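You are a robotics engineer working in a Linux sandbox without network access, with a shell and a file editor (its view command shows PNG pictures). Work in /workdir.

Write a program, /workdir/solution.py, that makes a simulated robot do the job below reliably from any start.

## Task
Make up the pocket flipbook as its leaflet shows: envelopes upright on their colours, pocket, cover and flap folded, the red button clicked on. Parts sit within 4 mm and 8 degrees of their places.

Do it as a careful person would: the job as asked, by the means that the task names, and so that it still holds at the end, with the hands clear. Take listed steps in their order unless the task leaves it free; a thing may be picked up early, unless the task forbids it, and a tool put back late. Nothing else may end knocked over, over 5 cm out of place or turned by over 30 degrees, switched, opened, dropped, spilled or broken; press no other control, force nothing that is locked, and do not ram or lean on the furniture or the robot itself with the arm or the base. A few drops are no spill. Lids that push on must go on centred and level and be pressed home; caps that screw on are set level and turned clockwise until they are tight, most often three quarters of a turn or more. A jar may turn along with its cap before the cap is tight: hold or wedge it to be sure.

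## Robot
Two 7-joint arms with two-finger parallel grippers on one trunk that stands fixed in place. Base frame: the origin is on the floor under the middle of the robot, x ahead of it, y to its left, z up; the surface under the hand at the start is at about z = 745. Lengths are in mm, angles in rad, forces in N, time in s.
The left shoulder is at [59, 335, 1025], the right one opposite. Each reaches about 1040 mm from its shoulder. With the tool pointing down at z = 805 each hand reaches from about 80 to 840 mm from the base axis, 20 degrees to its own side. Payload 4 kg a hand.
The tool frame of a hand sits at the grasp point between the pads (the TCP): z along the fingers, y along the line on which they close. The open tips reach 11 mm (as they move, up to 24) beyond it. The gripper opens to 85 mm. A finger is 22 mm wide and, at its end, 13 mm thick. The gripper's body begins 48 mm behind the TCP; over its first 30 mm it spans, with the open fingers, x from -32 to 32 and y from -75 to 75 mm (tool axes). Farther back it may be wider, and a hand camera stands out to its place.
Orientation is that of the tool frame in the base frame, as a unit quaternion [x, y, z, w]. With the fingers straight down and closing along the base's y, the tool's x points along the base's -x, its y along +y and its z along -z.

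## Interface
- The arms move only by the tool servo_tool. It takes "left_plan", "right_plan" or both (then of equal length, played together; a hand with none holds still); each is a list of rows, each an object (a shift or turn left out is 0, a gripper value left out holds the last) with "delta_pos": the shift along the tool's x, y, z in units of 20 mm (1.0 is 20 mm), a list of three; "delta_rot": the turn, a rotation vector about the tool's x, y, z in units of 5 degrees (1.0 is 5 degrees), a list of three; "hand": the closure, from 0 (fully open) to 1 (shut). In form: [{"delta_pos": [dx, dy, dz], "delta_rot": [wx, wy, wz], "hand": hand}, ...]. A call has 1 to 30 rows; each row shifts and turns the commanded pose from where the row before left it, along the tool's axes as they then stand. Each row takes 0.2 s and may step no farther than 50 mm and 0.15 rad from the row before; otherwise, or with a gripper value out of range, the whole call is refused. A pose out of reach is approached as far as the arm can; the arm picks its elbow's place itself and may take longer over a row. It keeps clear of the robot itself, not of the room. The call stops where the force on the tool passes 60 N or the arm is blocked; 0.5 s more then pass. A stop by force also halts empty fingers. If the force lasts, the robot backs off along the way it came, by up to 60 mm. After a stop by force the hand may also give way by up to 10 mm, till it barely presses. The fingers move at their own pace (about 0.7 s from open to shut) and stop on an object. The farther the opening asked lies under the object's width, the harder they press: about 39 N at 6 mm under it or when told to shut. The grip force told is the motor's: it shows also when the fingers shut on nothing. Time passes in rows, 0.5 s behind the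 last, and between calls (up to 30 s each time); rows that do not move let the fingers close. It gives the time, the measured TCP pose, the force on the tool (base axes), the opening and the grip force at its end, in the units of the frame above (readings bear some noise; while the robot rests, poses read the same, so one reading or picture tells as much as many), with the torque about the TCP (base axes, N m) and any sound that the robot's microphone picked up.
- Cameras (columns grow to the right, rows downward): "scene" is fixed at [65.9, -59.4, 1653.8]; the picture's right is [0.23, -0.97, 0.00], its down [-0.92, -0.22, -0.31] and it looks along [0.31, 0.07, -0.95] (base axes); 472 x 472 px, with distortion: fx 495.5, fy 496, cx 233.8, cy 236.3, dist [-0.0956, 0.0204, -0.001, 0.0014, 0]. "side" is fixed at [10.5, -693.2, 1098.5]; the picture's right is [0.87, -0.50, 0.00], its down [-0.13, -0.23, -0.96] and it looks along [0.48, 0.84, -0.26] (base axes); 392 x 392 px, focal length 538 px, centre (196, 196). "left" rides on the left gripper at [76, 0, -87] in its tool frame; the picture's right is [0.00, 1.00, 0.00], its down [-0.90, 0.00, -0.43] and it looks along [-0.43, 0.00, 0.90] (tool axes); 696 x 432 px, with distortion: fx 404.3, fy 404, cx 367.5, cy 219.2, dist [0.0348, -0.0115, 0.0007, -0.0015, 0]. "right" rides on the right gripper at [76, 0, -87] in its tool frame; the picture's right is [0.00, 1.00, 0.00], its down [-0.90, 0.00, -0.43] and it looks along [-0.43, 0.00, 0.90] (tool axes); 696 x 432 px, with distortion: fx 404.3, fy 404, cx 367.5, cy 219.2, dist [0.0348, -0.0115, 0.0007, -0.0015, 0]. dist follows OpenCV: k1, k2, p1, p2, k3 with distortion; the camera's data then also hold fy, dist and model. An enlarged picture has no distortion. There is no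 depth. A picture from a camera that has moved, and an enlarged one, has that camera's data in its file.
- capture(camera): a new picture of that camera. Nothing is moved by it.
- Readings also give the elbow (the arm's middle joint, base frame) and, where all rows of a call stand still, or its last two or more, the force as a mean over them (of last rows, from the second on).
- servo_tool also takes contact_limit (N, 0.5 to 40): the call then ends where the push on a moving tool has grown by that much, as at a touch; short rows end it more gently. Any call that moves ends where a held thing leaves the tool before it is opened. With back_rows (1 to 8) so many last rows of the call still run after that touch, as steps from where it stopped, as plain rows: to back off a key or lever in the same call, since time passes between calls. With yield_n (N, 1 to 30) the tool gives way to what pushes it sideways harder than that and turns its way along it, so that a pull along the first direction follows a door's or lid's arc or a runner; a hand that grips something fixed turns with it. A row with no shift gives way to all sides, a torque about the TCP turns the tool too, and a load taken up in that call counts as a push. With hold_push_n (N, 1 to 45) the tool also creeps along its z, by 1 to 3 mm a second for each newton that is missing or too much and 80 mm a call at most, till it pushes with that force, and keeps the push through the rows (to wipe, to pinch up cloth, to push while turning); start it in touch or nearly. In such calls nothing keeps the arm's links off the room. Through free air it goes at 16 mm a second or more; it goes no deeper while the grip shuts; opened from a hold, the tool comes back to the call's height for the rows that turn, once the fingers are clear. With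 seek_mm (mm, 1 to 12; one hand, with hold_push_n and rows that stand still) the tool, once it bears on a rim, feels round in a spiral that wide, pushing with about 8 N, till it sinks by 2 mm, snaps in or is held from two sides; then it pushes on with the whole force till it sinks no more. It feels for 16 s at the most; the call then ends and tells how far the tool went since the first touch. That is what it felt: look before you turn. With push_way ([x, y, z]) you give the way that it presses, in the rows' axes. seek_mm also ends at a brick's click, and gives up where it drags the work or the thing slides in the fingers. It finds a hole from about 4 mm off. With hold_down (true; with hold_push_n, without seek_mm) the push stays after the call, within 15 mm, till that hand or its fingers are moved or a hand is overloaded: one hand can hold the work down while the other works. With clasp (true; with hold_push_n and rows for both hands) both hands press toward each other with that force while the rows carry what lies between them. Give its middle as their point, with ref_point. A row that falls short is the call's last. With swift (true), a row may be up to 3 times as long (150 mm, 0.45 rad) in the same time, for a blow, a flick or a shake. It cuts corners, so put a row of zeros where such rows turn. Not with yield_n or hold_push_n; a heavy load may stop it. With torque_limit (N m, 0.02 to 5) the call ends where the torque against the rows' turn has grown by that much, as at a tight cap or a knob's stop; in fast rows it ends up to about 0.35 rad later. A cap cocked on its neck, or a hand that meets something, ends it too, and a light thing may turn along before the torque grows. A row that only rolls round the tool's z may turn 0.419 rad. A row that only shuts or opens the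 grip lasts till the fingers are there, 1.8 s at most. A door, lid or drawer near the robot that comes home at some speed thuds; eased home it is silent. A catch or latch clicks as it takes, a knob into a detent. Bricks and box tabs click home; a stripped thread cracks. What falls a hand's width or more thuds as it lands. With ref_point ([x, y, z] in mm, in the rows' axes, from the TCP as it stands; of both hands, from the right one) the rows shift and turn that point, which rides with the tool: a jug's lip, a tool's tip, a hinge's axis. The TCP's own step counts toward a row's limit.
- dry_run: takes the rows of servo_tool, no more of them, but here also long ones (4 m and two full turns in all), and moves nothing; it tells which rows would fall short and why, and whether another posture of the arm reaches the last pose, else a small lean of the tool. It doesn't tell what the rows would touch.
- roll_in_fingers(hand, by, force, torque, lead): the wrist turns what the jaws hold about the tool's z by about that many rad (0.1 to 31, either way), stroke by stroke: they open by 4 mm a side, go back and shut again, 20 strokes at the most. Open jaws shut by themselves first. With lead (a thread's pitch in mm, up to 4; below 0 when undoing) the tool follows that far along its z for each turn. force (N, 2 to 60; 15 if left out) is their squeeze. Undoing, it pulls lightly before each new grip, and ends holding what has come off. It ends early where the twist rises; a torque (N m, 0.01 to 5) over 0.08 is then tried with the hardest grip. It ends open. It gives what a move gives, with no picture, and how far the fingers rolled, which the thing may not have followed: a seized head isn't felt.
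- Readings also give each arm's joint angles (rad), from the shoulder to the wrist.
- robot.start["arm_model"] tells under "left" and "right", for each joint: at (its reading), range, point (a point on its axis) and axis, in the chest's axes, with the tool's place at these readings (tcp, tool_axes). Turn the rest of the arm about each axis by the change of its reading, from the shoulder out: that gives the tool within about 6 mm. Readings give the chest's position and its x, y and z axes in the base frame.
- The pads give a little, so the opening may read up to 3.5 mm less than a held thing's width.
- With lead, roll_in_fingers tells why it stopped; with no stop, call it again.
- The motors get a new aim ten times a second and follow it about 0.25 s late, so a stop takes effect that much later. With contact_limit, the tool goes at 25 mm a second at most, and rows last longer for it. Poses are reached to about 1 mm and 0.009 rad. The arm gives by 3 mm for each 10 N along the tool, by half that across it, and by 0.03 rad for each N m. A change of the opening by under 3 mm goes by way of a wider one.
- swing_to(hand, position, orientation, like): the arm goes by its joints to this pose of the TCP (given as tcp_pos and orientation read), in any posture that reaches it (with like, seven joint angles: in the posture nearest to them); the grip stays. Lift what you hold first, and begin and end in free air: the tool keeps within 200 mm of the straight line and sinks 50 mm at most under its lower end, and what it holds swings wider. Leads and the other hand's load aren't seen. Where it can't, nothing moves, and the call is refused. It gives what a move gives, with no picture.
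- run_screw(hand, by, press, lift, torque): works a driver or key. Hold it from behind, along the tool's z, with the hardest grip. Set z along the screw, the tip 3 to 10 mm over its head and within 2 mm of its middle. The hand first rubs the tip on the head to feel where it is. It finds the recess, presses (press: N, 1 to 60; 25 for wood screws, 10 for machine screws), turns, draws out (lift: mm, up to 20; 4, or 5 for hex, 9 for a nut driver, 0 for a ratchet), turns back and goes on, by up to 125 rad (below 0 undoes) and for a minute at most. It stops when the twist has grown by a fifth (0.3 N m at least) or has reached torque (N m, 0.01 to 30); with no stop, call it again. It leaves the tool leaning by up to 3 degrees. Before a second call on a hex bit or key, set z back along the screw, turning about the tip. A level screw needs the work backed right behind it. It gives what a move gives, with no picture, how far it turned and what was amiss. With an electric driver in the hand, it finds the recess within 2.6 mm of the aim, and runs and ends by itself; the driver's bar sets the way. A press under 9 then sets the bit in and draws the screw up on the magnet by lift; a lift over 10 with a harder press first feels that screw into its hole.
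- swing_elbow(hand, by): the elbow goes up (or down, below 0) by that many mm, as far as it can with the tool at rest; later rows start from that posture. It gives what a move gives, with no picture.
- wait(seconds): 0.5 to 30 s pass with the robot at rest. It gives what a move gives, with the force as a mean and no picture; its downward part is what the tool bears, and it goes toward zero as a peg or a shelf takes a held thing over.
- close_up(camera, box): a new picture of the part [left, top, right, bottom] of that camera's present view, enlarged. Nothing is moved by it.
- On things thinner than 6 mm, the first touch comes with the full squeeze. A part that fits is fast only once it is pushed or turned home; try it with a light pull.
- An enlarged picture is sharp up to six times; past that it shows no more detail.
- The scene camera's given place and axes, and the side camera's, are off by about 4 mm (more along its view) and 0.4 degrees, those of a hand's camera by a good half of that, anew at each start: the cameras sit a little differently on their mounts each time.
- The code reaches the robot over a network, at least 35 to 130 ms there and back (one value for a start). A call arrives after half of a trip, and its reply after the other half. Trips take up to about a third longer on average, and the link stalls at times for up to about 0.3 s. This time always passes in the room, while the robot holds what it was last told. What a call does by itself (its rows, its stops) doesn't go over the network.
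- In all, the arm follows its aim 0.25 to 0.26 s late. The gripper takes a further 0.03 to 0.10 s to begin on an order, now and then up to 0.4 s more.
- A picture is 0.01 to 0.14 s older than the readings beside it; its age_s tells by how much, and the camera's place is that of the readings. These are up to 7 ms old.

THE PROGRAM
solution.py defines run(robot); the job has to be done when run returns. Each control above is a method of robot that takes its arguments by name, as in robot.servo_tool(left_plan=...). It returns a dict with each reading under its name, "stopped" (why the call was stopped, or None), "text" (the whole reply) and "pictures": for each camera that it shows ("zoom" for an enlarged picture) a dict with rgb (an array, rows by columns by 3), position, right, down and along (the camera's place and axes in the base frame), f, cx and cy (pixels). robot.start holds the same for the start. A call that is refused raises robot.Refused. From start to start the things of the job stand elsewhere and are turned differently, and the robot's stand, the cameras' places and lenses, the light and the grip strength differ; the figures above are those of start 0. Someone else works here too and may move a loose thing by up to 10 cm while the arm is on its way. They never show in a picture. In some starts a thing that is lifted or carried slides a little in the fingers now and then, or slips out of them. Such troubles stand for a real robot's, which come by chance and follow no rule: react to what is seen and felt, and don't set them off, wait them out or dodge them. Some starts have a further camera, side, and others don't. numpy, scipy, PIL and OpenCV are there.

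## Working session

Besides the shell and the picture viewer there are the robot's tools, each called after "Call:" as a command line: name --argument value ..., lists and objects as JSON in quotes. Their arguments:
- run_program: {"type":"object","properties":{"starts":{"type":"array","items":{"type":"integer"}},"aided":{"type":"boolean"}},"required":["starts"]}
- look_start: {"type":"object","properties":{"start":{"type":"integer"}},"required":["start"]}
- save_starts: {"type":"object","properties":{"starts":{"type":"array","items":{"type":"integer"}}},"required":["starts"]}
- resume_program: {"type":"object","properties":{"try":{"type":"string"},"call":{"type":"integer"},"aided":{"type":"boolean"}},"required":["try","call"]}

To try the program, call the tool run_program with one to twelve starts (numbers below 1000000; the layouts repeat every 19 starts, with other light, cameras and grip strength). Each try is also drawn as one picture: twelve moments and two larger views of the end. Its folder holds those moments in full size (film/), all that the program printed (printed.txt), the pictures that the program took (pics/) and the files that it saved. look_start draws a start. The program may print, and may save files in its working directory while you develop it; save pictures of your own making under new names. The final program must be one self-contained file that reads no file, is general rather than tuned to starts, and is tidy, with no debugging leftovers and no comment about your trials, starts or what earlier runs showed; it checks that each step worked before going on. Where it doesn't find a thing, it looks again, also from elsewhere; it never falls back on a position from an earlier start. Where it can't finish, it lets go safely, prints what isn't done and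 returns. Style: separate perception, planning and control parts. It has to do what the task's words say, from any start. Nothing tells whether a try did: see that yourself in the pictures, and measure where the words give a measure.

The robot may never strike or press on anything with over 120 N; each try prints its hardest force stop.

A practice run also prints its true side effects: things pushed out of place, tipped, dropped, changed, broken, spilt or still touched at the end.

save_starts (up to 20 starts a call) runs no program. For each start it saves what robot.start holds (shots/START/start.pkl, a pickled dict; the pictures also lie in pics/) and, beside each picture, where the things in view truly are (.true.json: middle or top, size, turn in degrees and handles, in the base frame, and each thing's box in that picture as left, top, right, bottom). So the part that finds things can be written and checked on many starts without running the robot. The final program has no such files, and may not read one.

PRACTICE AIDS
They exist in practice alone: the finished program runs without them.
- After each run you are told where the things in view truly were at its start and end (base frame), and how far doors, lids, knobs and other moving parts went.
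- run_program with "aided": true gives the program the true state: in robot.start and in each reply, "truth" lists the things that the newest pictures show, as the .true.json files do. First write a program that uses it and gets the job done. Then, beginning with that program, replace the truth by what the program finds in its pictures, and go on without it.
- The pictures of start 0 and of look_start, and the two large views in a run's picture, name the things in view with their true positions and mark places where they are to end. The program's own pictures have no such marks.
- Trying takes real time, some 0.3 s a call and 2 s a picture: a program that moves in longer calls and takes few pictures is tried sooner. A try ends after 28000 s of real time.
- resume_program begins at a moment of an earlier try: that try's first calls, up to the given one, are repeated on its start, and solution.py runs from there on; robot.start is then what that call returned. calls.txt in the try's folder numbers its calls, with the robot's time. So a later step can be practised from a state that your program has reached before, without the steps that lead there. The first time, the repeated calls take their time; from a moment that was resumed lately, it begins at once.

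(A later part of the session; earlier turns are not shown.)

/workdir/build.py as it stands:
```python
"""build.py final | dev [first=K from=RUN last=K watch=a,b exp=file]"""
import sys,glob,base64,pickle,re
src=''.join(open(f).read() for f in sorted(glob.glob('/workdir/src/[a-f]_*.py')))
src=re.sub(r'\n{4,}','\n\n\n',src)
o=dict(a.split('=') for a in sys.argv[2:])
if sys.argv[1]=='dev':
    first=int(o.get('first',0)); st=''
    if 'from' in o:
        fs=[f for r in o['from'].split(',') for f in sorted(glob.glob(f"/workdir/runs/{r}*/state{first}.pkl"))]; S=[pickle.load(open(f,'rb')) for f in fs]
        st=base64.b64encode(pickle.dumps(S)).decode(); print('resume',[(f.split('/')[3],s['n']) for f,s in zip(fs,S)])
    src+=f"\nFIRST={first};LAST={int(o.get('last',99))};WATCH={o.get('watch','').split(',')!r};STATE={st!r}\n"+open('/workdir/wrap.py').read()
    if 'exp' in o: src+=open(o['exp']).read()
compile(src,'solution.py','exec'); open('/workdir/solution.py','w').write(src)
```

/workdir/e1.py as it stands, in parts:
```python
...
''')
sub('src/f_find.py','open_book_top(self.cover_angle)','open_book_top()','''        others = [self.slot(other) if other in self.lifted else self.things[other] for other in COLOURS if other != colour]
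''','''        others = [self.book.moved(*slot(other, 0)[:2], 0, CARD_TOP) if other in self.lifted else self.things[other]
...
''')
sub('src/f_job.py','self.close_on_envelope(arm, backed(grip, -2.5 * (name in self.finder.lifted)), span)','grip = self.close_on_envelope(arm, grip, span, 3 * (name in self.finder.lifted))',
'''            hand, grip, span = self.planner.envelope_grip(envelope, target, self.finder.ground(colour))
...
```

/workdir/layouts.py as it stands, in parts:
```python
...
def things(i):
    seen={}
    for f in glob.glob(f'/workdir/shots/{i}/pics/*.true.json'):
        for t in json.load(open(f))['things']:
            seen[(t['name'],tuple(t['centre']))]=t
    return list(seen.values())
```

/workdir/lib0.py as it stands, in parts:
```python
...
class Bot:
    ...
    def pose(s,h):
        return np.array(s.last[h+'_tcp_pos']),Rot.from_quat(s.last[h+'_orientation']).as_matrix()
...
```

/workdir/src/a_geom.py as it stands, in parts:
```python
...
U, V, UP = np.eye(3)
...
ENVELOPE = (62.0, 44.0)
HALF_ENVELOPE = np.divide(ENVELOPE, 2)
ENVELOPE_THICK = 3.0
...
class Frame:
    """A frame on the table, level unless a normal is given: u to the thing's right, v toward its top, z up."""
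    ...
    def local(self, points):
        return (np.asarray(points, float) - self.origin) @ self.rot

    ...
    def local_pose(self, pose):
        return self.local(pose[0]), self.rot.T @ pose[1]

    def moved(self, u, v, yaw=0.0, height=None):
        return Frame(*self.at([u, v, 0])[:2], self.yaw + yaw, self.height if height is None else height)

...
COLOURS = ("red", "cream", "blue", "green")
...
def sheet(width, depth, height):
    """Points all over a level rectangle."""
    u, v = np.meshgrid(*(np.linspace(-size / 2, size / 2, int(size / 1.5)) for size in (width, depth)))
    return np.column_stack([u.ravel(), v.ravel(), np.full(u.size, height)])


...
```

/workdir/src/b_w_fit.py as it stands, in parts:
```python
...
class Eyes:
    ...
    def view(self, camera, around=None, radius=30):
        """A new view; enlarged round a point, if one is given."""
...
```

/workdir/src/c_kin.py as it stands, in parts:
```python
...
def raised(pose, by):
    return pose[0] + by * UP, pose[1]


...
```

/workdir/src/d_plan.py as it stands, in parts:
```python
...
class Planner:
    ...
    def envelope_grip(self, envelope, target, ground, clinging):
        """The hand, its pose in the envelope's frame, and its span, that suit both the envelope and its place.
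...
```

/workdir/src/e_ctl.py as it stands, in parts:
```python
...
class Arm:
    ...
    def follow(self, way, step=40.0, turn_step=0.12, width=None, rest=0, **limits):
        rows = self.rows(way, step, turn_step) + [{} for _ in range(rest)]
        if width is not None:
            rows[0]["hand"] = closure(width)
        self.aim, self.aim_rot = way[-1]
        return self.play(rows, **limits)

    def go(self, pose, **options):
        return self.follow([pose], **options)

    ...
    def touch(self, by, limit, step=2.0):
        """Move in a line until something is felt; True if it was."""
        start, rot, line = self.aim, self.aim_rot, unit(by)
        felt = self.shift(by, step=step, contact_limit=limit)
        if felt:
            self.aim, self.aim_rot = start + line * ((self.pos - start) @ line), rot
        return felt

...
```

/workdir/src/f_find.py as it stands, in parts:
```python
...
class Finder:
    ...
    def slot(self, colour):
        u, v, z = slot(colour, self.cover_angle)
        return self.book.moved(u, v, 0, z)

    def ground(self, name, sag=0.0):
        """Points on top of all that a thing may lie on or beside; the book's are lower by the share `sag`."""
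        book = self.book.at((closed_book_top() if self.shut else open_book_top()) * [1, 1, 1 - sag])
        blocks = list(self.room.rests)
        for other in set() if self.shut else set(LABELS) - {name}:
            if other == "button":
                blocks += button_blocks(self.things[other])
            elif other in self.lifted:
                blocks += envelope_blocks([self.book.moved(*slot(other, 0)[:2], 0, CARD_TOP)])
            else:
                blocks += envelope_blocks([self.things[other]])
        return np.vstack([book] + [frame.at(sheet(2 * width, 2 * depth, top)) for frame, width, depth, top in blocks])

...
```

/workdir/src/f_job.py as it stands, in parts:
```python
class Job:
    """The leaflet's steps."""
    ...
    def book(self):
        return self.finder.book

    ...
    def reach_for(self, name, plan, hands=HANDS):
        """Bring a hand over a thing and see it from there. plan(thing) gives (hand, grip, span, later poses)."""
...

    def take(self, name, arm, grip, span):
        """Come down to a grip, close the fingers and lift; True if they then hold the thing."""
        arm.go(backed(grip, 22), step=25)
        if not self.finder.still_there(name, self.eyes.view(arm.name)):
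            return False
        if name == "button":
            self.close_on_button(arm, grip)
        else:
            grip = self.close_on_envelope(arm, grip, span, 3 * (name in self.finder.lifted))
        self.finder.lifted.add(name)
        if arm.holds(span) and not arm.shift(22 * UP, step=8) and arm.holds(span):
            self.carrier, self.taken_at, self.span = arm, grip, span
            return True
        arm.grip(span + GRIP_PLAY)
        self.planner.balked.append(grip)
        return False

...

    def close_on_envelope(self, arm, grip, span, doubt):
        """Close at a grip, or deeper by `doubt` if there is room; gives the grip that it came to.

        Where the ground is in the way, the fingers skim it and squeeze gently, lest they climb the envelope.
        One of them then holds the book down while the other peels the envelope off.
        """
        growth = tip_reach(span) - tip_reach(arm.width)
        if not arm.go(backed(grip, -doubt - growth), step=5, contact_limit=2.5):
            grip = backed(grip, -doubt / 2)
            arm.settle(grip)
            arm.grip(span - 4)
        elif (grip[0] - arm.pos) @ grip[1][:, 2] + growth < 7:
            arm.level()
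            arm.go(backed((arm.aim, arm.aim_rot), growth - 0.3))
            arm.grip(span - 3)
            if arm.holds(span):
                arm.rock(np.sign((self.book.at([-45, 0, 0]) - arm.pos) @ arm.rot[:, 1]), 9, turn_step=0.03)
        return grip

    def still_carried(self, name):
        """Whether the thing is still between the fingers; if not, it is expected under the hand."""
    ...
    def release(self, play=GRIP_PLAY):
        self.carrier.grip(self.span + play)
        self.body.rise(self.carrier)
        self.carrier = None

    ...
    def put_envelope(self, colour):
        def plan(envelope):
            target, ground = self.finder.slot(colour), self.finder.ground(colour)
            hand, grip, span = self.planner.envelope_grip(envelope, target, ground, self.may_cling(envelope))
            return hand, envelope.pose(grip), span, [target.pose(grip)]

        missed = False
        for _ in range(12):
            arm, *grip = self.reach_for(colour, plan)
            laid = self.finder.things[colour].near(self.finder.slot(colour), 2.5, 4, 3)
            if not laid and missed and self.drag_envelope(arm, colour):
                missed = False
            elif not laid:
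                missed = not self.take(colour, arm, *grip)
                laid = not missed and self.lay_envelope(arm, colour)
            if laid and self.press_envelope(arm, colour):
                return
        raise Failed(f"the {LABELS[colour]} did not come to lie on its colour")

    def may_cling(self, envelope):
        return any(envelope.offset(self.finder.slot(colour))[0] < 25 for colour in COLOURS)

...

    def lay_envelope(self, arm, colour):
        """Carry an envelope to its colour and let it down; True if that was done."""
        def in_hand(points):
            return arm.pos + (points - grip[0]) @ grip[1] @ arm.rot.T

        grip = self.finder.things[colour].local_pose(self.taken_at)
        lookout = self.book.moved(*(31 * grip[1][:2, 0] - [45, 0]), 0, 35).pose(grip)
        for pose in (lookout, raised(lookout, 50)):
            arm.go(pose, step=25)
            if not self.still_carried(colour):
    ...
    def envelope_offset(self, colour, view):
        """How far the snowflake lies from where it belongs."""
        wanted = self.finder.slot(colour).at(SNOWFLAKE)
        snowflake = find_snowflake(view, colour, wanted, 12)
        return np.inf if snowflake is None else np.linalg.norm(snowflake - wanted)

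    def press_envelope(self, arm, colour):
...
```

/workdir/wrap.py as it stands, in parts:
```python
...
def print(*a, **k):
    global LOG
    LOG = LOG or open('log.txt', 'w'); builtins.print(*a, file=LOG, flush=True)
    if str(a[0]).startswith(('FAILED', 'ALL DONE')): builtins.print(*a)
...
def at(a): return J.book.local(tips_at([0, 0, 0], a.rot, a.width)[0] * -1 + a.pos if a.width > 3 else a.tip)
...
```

```bash
cd /workdir && python - <<'E'
p='src/f_job.py'; s=open(p).read()
def rep(a,b):
    global s
    assert s.count(a)==1,(s.count(a),a); s=s.replace(a,b)
rep('''    def take(self, name, arm, grip, span):''','''    def take(self, name, arm, grip, span, doubt=0):''')
rep('''grip, span, 3 * (name in self.finder.lifted))''','''grip, span, doubt)''')
rep('''            target, ground = self.finder.slot(colour), self.finder.ground(colour)
            hand, grip, span = self.planner.envelope_grip(envelope, target, ground, self.may_cling(envelope))
''','''            target, spared = self.finder.slot(colour), sheet(*np.add(ENVELOPE, 16), ENVELOPE_THICK)
            ground = np.vstack([self.finder.ground(colour)]
                               + [self.finder.slot(other).at(spared) for other in self.finder.beneath(colour)])
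            hand, grip, span = self.planner.envelope_grip(envelope, target, ground, self.may_cling(envelope))
''')
rep('''        missed = False
        for _ in range(12):
            arm, *grip = self.reach_for(colour, plan)
''','''        missed, disturbed = False, set()
        for _ in range(12):
            arm, *grip = self.reach_for(colour, plan)
            disturbed.update(beneath := self.finder.beneath(colour))
''')
rep('''                missed = not self.take(colour, arm, *grip)
                laid = not missed and self.lay_envelope(arm, colour)
            if laid and self.press_envelope(arm, colour):
                return
''','''                doubt = 3 * (colour in self.finder.lifted and (missed or not beneath))
                missed = not self.take(colour, arm, *grip, doubt)
                laid = not missed and self.came_alone(arm, colour, beneath) and self.lay_envelope(arm, colour)
            if laid and self.press_envelope(arm, colour):
                for other in sorted(disturbed):
                    self.put_envelope(other)
                return
''')
rep('''    def lay_envelope(self, arm, colour):
''','''    def came_alone(self, arm, colour, beneath):
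        """See that the envelopes under the lifted one have stayed; if one has come along, put both down again."""
        envelope = self.finder.things[colour]
        grip = envelope.local_pose(self.taken_at)
        for other in beneath:
            aside = self.finder.slot(other).origin - 30 * self.taken_at[1][:, 0]
            arm.go(Frame(*aside[:2], envelope.yaw, 40).pose(grip), step=20)
            if not self.still_carried(colour):
                return False
            if self.envelope_offset(other, self.eyes.view(arm.name)) > 12:
                arm.follow([raised(self.taken_at, 25), raised(self.taken_at, 8)], step=20)
                arm.touch(-14 * UP, 2)
                self.release()
                self.planner.balked.append(self.taken_at)
                return False
        return True

    def lay_envelope(self, arm, colour):
''')
open(p,'w').write(s)
p='src/f_find.py'; s=open(p).read()
rep('''    def ground(self, name, sag=0.0):''','''    def beneath(self, colour):
        """The laid envelopes that an envelope has fallen on."""
        middle = self.things[colour].origin
        return [other for other in COLOURS if other != colour and other in self.lifted
                and np.all(np.abs(self.slot(other).local(middle)[:2]) < HALF_ENVELOPE + 14)]

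    def ground(self, name, sag=0.0):''')
open(p,'w').write(s)
E
cat > exp_drop3.py <<'E'

# own drop test: envelopes are let go once over one that is laid
DROPS = set()
_lay = Job.lay_envelope
def lay_drop(self, arm, colour):
    k = COLOURS.index(colour)
    if k in (1, 3) and colour not in DROPS:
        DROPS.add(colour)
        rng = np.random.default_rng(int(abs(self.book.origin[0]) * 1000) + k)
        other = COLOURS[rng.integers(k)]
        du, dv = rng.normal(0, 4), rng.normal(0, 9)
        grip = self.finder.things[colour].local_pose(self.taken_at)
        arm.go(self.finder.slot(other).moved(du, dv, rng.normal(0, 4), 35).pose(grip), step=25)
        arm.grip(arm.width + 8); print('   DROP', colour, 'on', other, round(du), round(dv))
        self.finder.things[colour] = self.finder.things[colour]
        self.still_carried(colour); self.carrier = None
        return False
    return _lay(self, arm, colour)
Job.lay_envelope = lay_drop
_alone = Job.came_alone
def alone(self, arm, colour, beneath):
    r = _alone(self, arm, colour, beneath)
    if beneath: print('   ALONE', colour, beneath, r, self.span)
    return r
Job.came_alone = alone
E
cat wrap.py | head -90; sed -n '/def holds/,/def /p' src/e_ctl.py; grep -n "GRIP_PLAY\b.*=\|GRIP_DEPTH.*=\|^COLOURS" src/*.py | head; python build.py dev last=5 exp=exp_drop3.py
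```

```text
# ---- development wrapper
import pickle, time, base64, traceback
from PIL import Image
np.set_printoptions(precision=1, suppress=True, linewidth=170)
class Tap:
    def __init__(s, robot, n): s.r = robot; s.start = robot.start; s.Refused = robot.Refused; s.n = n; s.truth = []
    def __getattr__(s, name):
        f = getattr(s.r, name)
        def call(**kw):
            s.n += 1
            try: o = f(**kw)
            except s.Refused as e: s.n -= 1; print('  refused', name, str(e)[:60]); raise
            s.truth = o.get('truth', s.truth)
            if name in ('servo_tool', 'swing_to'):
                t = [e for e in o['text'].split('chest axes')[-1].split('\n')[1:] if 'changed by as much' not in e and e.strip()]
                if t or (o['stopped'] and 'changed by as much' not in o['stopped']): print('  >>', s.n, name, (o['stopped'] or '')[:150], [e[:150] for e in t])
            return o
        return call
J = None
import builtins
LOG = None
def print(*a, **k):
    global LOG
    LOG = LOG or open('log.txt', 'w'); builtins.print(*a, file=LOG, flush=True)
    if str(a[0]).startswith(('FAILED', 'ALL DONE')): builtins.print(*a)
def caller(k=2):
    import sys
    f = sys._getframe(k); names = []
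    while f and len(names) < 2:
        if f.f_code.co_name not in ('call', 'go', 'shift', 'follow', '<lambda>', 'w', '<genexpr>', 'f'): names.append(f.f_code.co_name)
        f = f.f_back
    return '<'.join(names)
_wrap = Eyes.wrap
def wrap_save(self, camera, picture):
    v = _wrap(self, camera, picture); name = f'v{self.robot.n:03d}_{camera}'
    Image.fromarray(picture['rgb']).save(name + '.png')
    d = {k: x for k, x in picture.items() if k != 'rgb'}
    d.update(truth=self.robot.truth, mount=v.mount, corr=self.corrections[camera].copy(), book=J.book and (*J.book.origin[:2], J.book.yaw),
             hands=[((a.pos, a.rot), a.width) for a in self.arms.values()] if camera in self.arms else [])
    pickle.dump(d, open(name + '.pkl', 'wb')); return v
Eyes.wrap = wrap_save
CAMS = {}
def info(tag, c=(-10, -5, 25), r=100):
    T = []
    for cam in ('side', 'scene'):
        if cam not in CAMS: continue
        v = CAMS[cam]; p = J.book.at(c); px = v.project(p); h = r * v.scale(p)
        b = np.clip([px - h, px + h], 0, v.size).astype(int)
        if np.any(b[1] - b[0] < 20): continue
        o = J.body.robot.close_up(camera=cam, box=b.ravel().tolist()); T += o.get('truth', [])
        Image.fromarray(o['pictures']['zoom']['rgb']).save(f'i{J.body.robot.n:03d}_{tag}_{cam}.png')
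    global INFO; INFO = T
    d = {t['name'].split()[-1]: t['now'] for t in T if 'now' in t}
    bk = [(J.book.local(t['centre']) - [0, 0, 10], round(t['yaw'] - J.book.yaw, 1), t['tilt']) for t in T if t['name'] == 'scored flipbook']
    env = []
    if bk and 'spine' in d and 'cover' in d:
        t = [t for t in T if t['name'] == 'scored flipbook'][0]; B = Frame(*t['centre'][:2], t['yaw']); A = d['spine'] + d['cover']; root = COVER.point(d['spine'], A, 0, 0, 0)
        for c in {tuple(t['centre']): t for t in T if 'hook' in t['name'] and (t['tilt'] > 2 or t['centre'][2] > 749)}.values():
            p = B.local(c['centre']) - root; env.append(f"(r{p @ COVER.along(A):.1f} v{p[1]:.1f} n{p @ COVER.along(A + 90):.1f} t{c['tilt'] - A:.0f})")
    print('   #', tag, ' '.join(f'{k[0]}{d[k]:.0f}' for k in ('gusset', 'pocket', 'spine', 'cover', 'wing', 'flap') if k in d), *(bk[0] if bk else ()), *sorted(env, key=lambda e: 'v-' in e), flush=True)
def log(cls, name, show):
    f = getattr(cls, name)
    def w(self, *a, **k):
        r = f(self, *a, **k); show(self, r, a, k); return r
    setattr(cls, name, w)
def at(a): return J.book.local(tips_at([0, 0, 0], a.rot, a.width)[0] * -1 + a.pos if a.width > 3 else a.tip)
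def arm_line(tag):
    def show(a, r, args, k):
        print(f' {a.robot.n} {caller(3)} {a.name[0]} {tag}', '' if r is None else r, at(a), 'F', np.round(a.force @ J.book.rot), f'w{a.width:.1f}/{a.squeeze:.0f}')
        if caller(3).split('<')[0] in WATCH or caller(3).split('<')[-1] in WATCH: info(tag)
    return show
log(Arm, 'level', lambda a, r, args, k: print('   level', np.round(a.torque @ a.rot, 2).tolist(), np.degrees(a.rot[2, :2]), at(a)))
for n in ('touch', 'press', 'grip'): log(Arm, n, lambda a, r, args, k, n=n: J.book and arm_line(n)(a, r, args, k))
log(Arm, 'follow', lambda a, r, args, k: len(args[0]) > 1 and arm_line('follow')(a, r, args, k))
def fm(F): return F and f'({F.origin[0]:.1f},{F.origin[1]:.1f},{F.yaw:.1f},h{F.height:.0f}' + (f',t{np.degrees(np.arccos(min(1, F.normal[2]))):.0f})' if F.normal[2] < 1 else ')')
def err(F, key):
    t = [t for t in J.body.robot.truth if key(t['name'])]
    if not t or not F: return ''
    t = min(t, key=lambda t: np.linalg.norm(t['centre'] - F.origin)); return f"err {F.local(t['centre'])[:2]} {wrap(t['yaw'] - F.yaw):.1f} z{t['centre'][2] - 746.5:.0f} t{t['tilt']}"
log(Finder, 'see', lambda s, r, a, k: print(f' {s.body.robot.n} see', a[0], r, fm(s.things[a[0]]), err(s.things[a[0]], lambda n: ('button' if a[0] == 'button' else 'hook') in n)))
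log(Finder, 'still_there', lambda s, r, a, k: r or print(f' {s.body.robot.n} NOT still there', a[0]))
log(Job, 'take', lambda s, r, a, k: r or print(f' {s.body.robot.n} TAKE FAILED', a[0], len(s.planner.balked), at(a[1]), a[1].force))
log(Job, 'envelope_offset', lambda s, r, a, k: print(f' offset {r:.1f}'))
for n in ('shows_pocket_folded', 'shows_book_shut'):
    globals()[n] = (lambda f, n: lambda *a: (r := f(*a), print('  ', n, r))[0])(globals()[n], n)
log(Finder, 'see_book', lambda s, r, a, k: print(f' {s.body.robot.n} book', r, fm(s.book), f'{s.cover_angle:.1f}', err(s.book, lambda n: n == 'scored flipbook')))
log(Finder, 'survey', lambda s, r, a, k: print(' corr', *s.eyes.corrections.values(), 'book', fm(s.book), 'leaflet', fm(s.room.leaflet)))
log(Planner, 'book_place', lambda s, r, a, k: print(' book_place', a[0].local(r[0].origin)[:2], round(wrap(r[0].yaw - a[0].yaw)), r[1], f'{s.book_cost(*r):.1f}'))
    def holds(self, width):
        return -1.3 < self.width - width < 3 and self.squeeze > 2.5

    def sync(self):
src/a_geom.py:129:COLOURS = ("red", "cream", "blue", "green")
src/d_plan.py:104:GRIP_PLAY, GRIP_DEPTH, BUTTON_LEAN = 9.0, 2.5, 17.0
```

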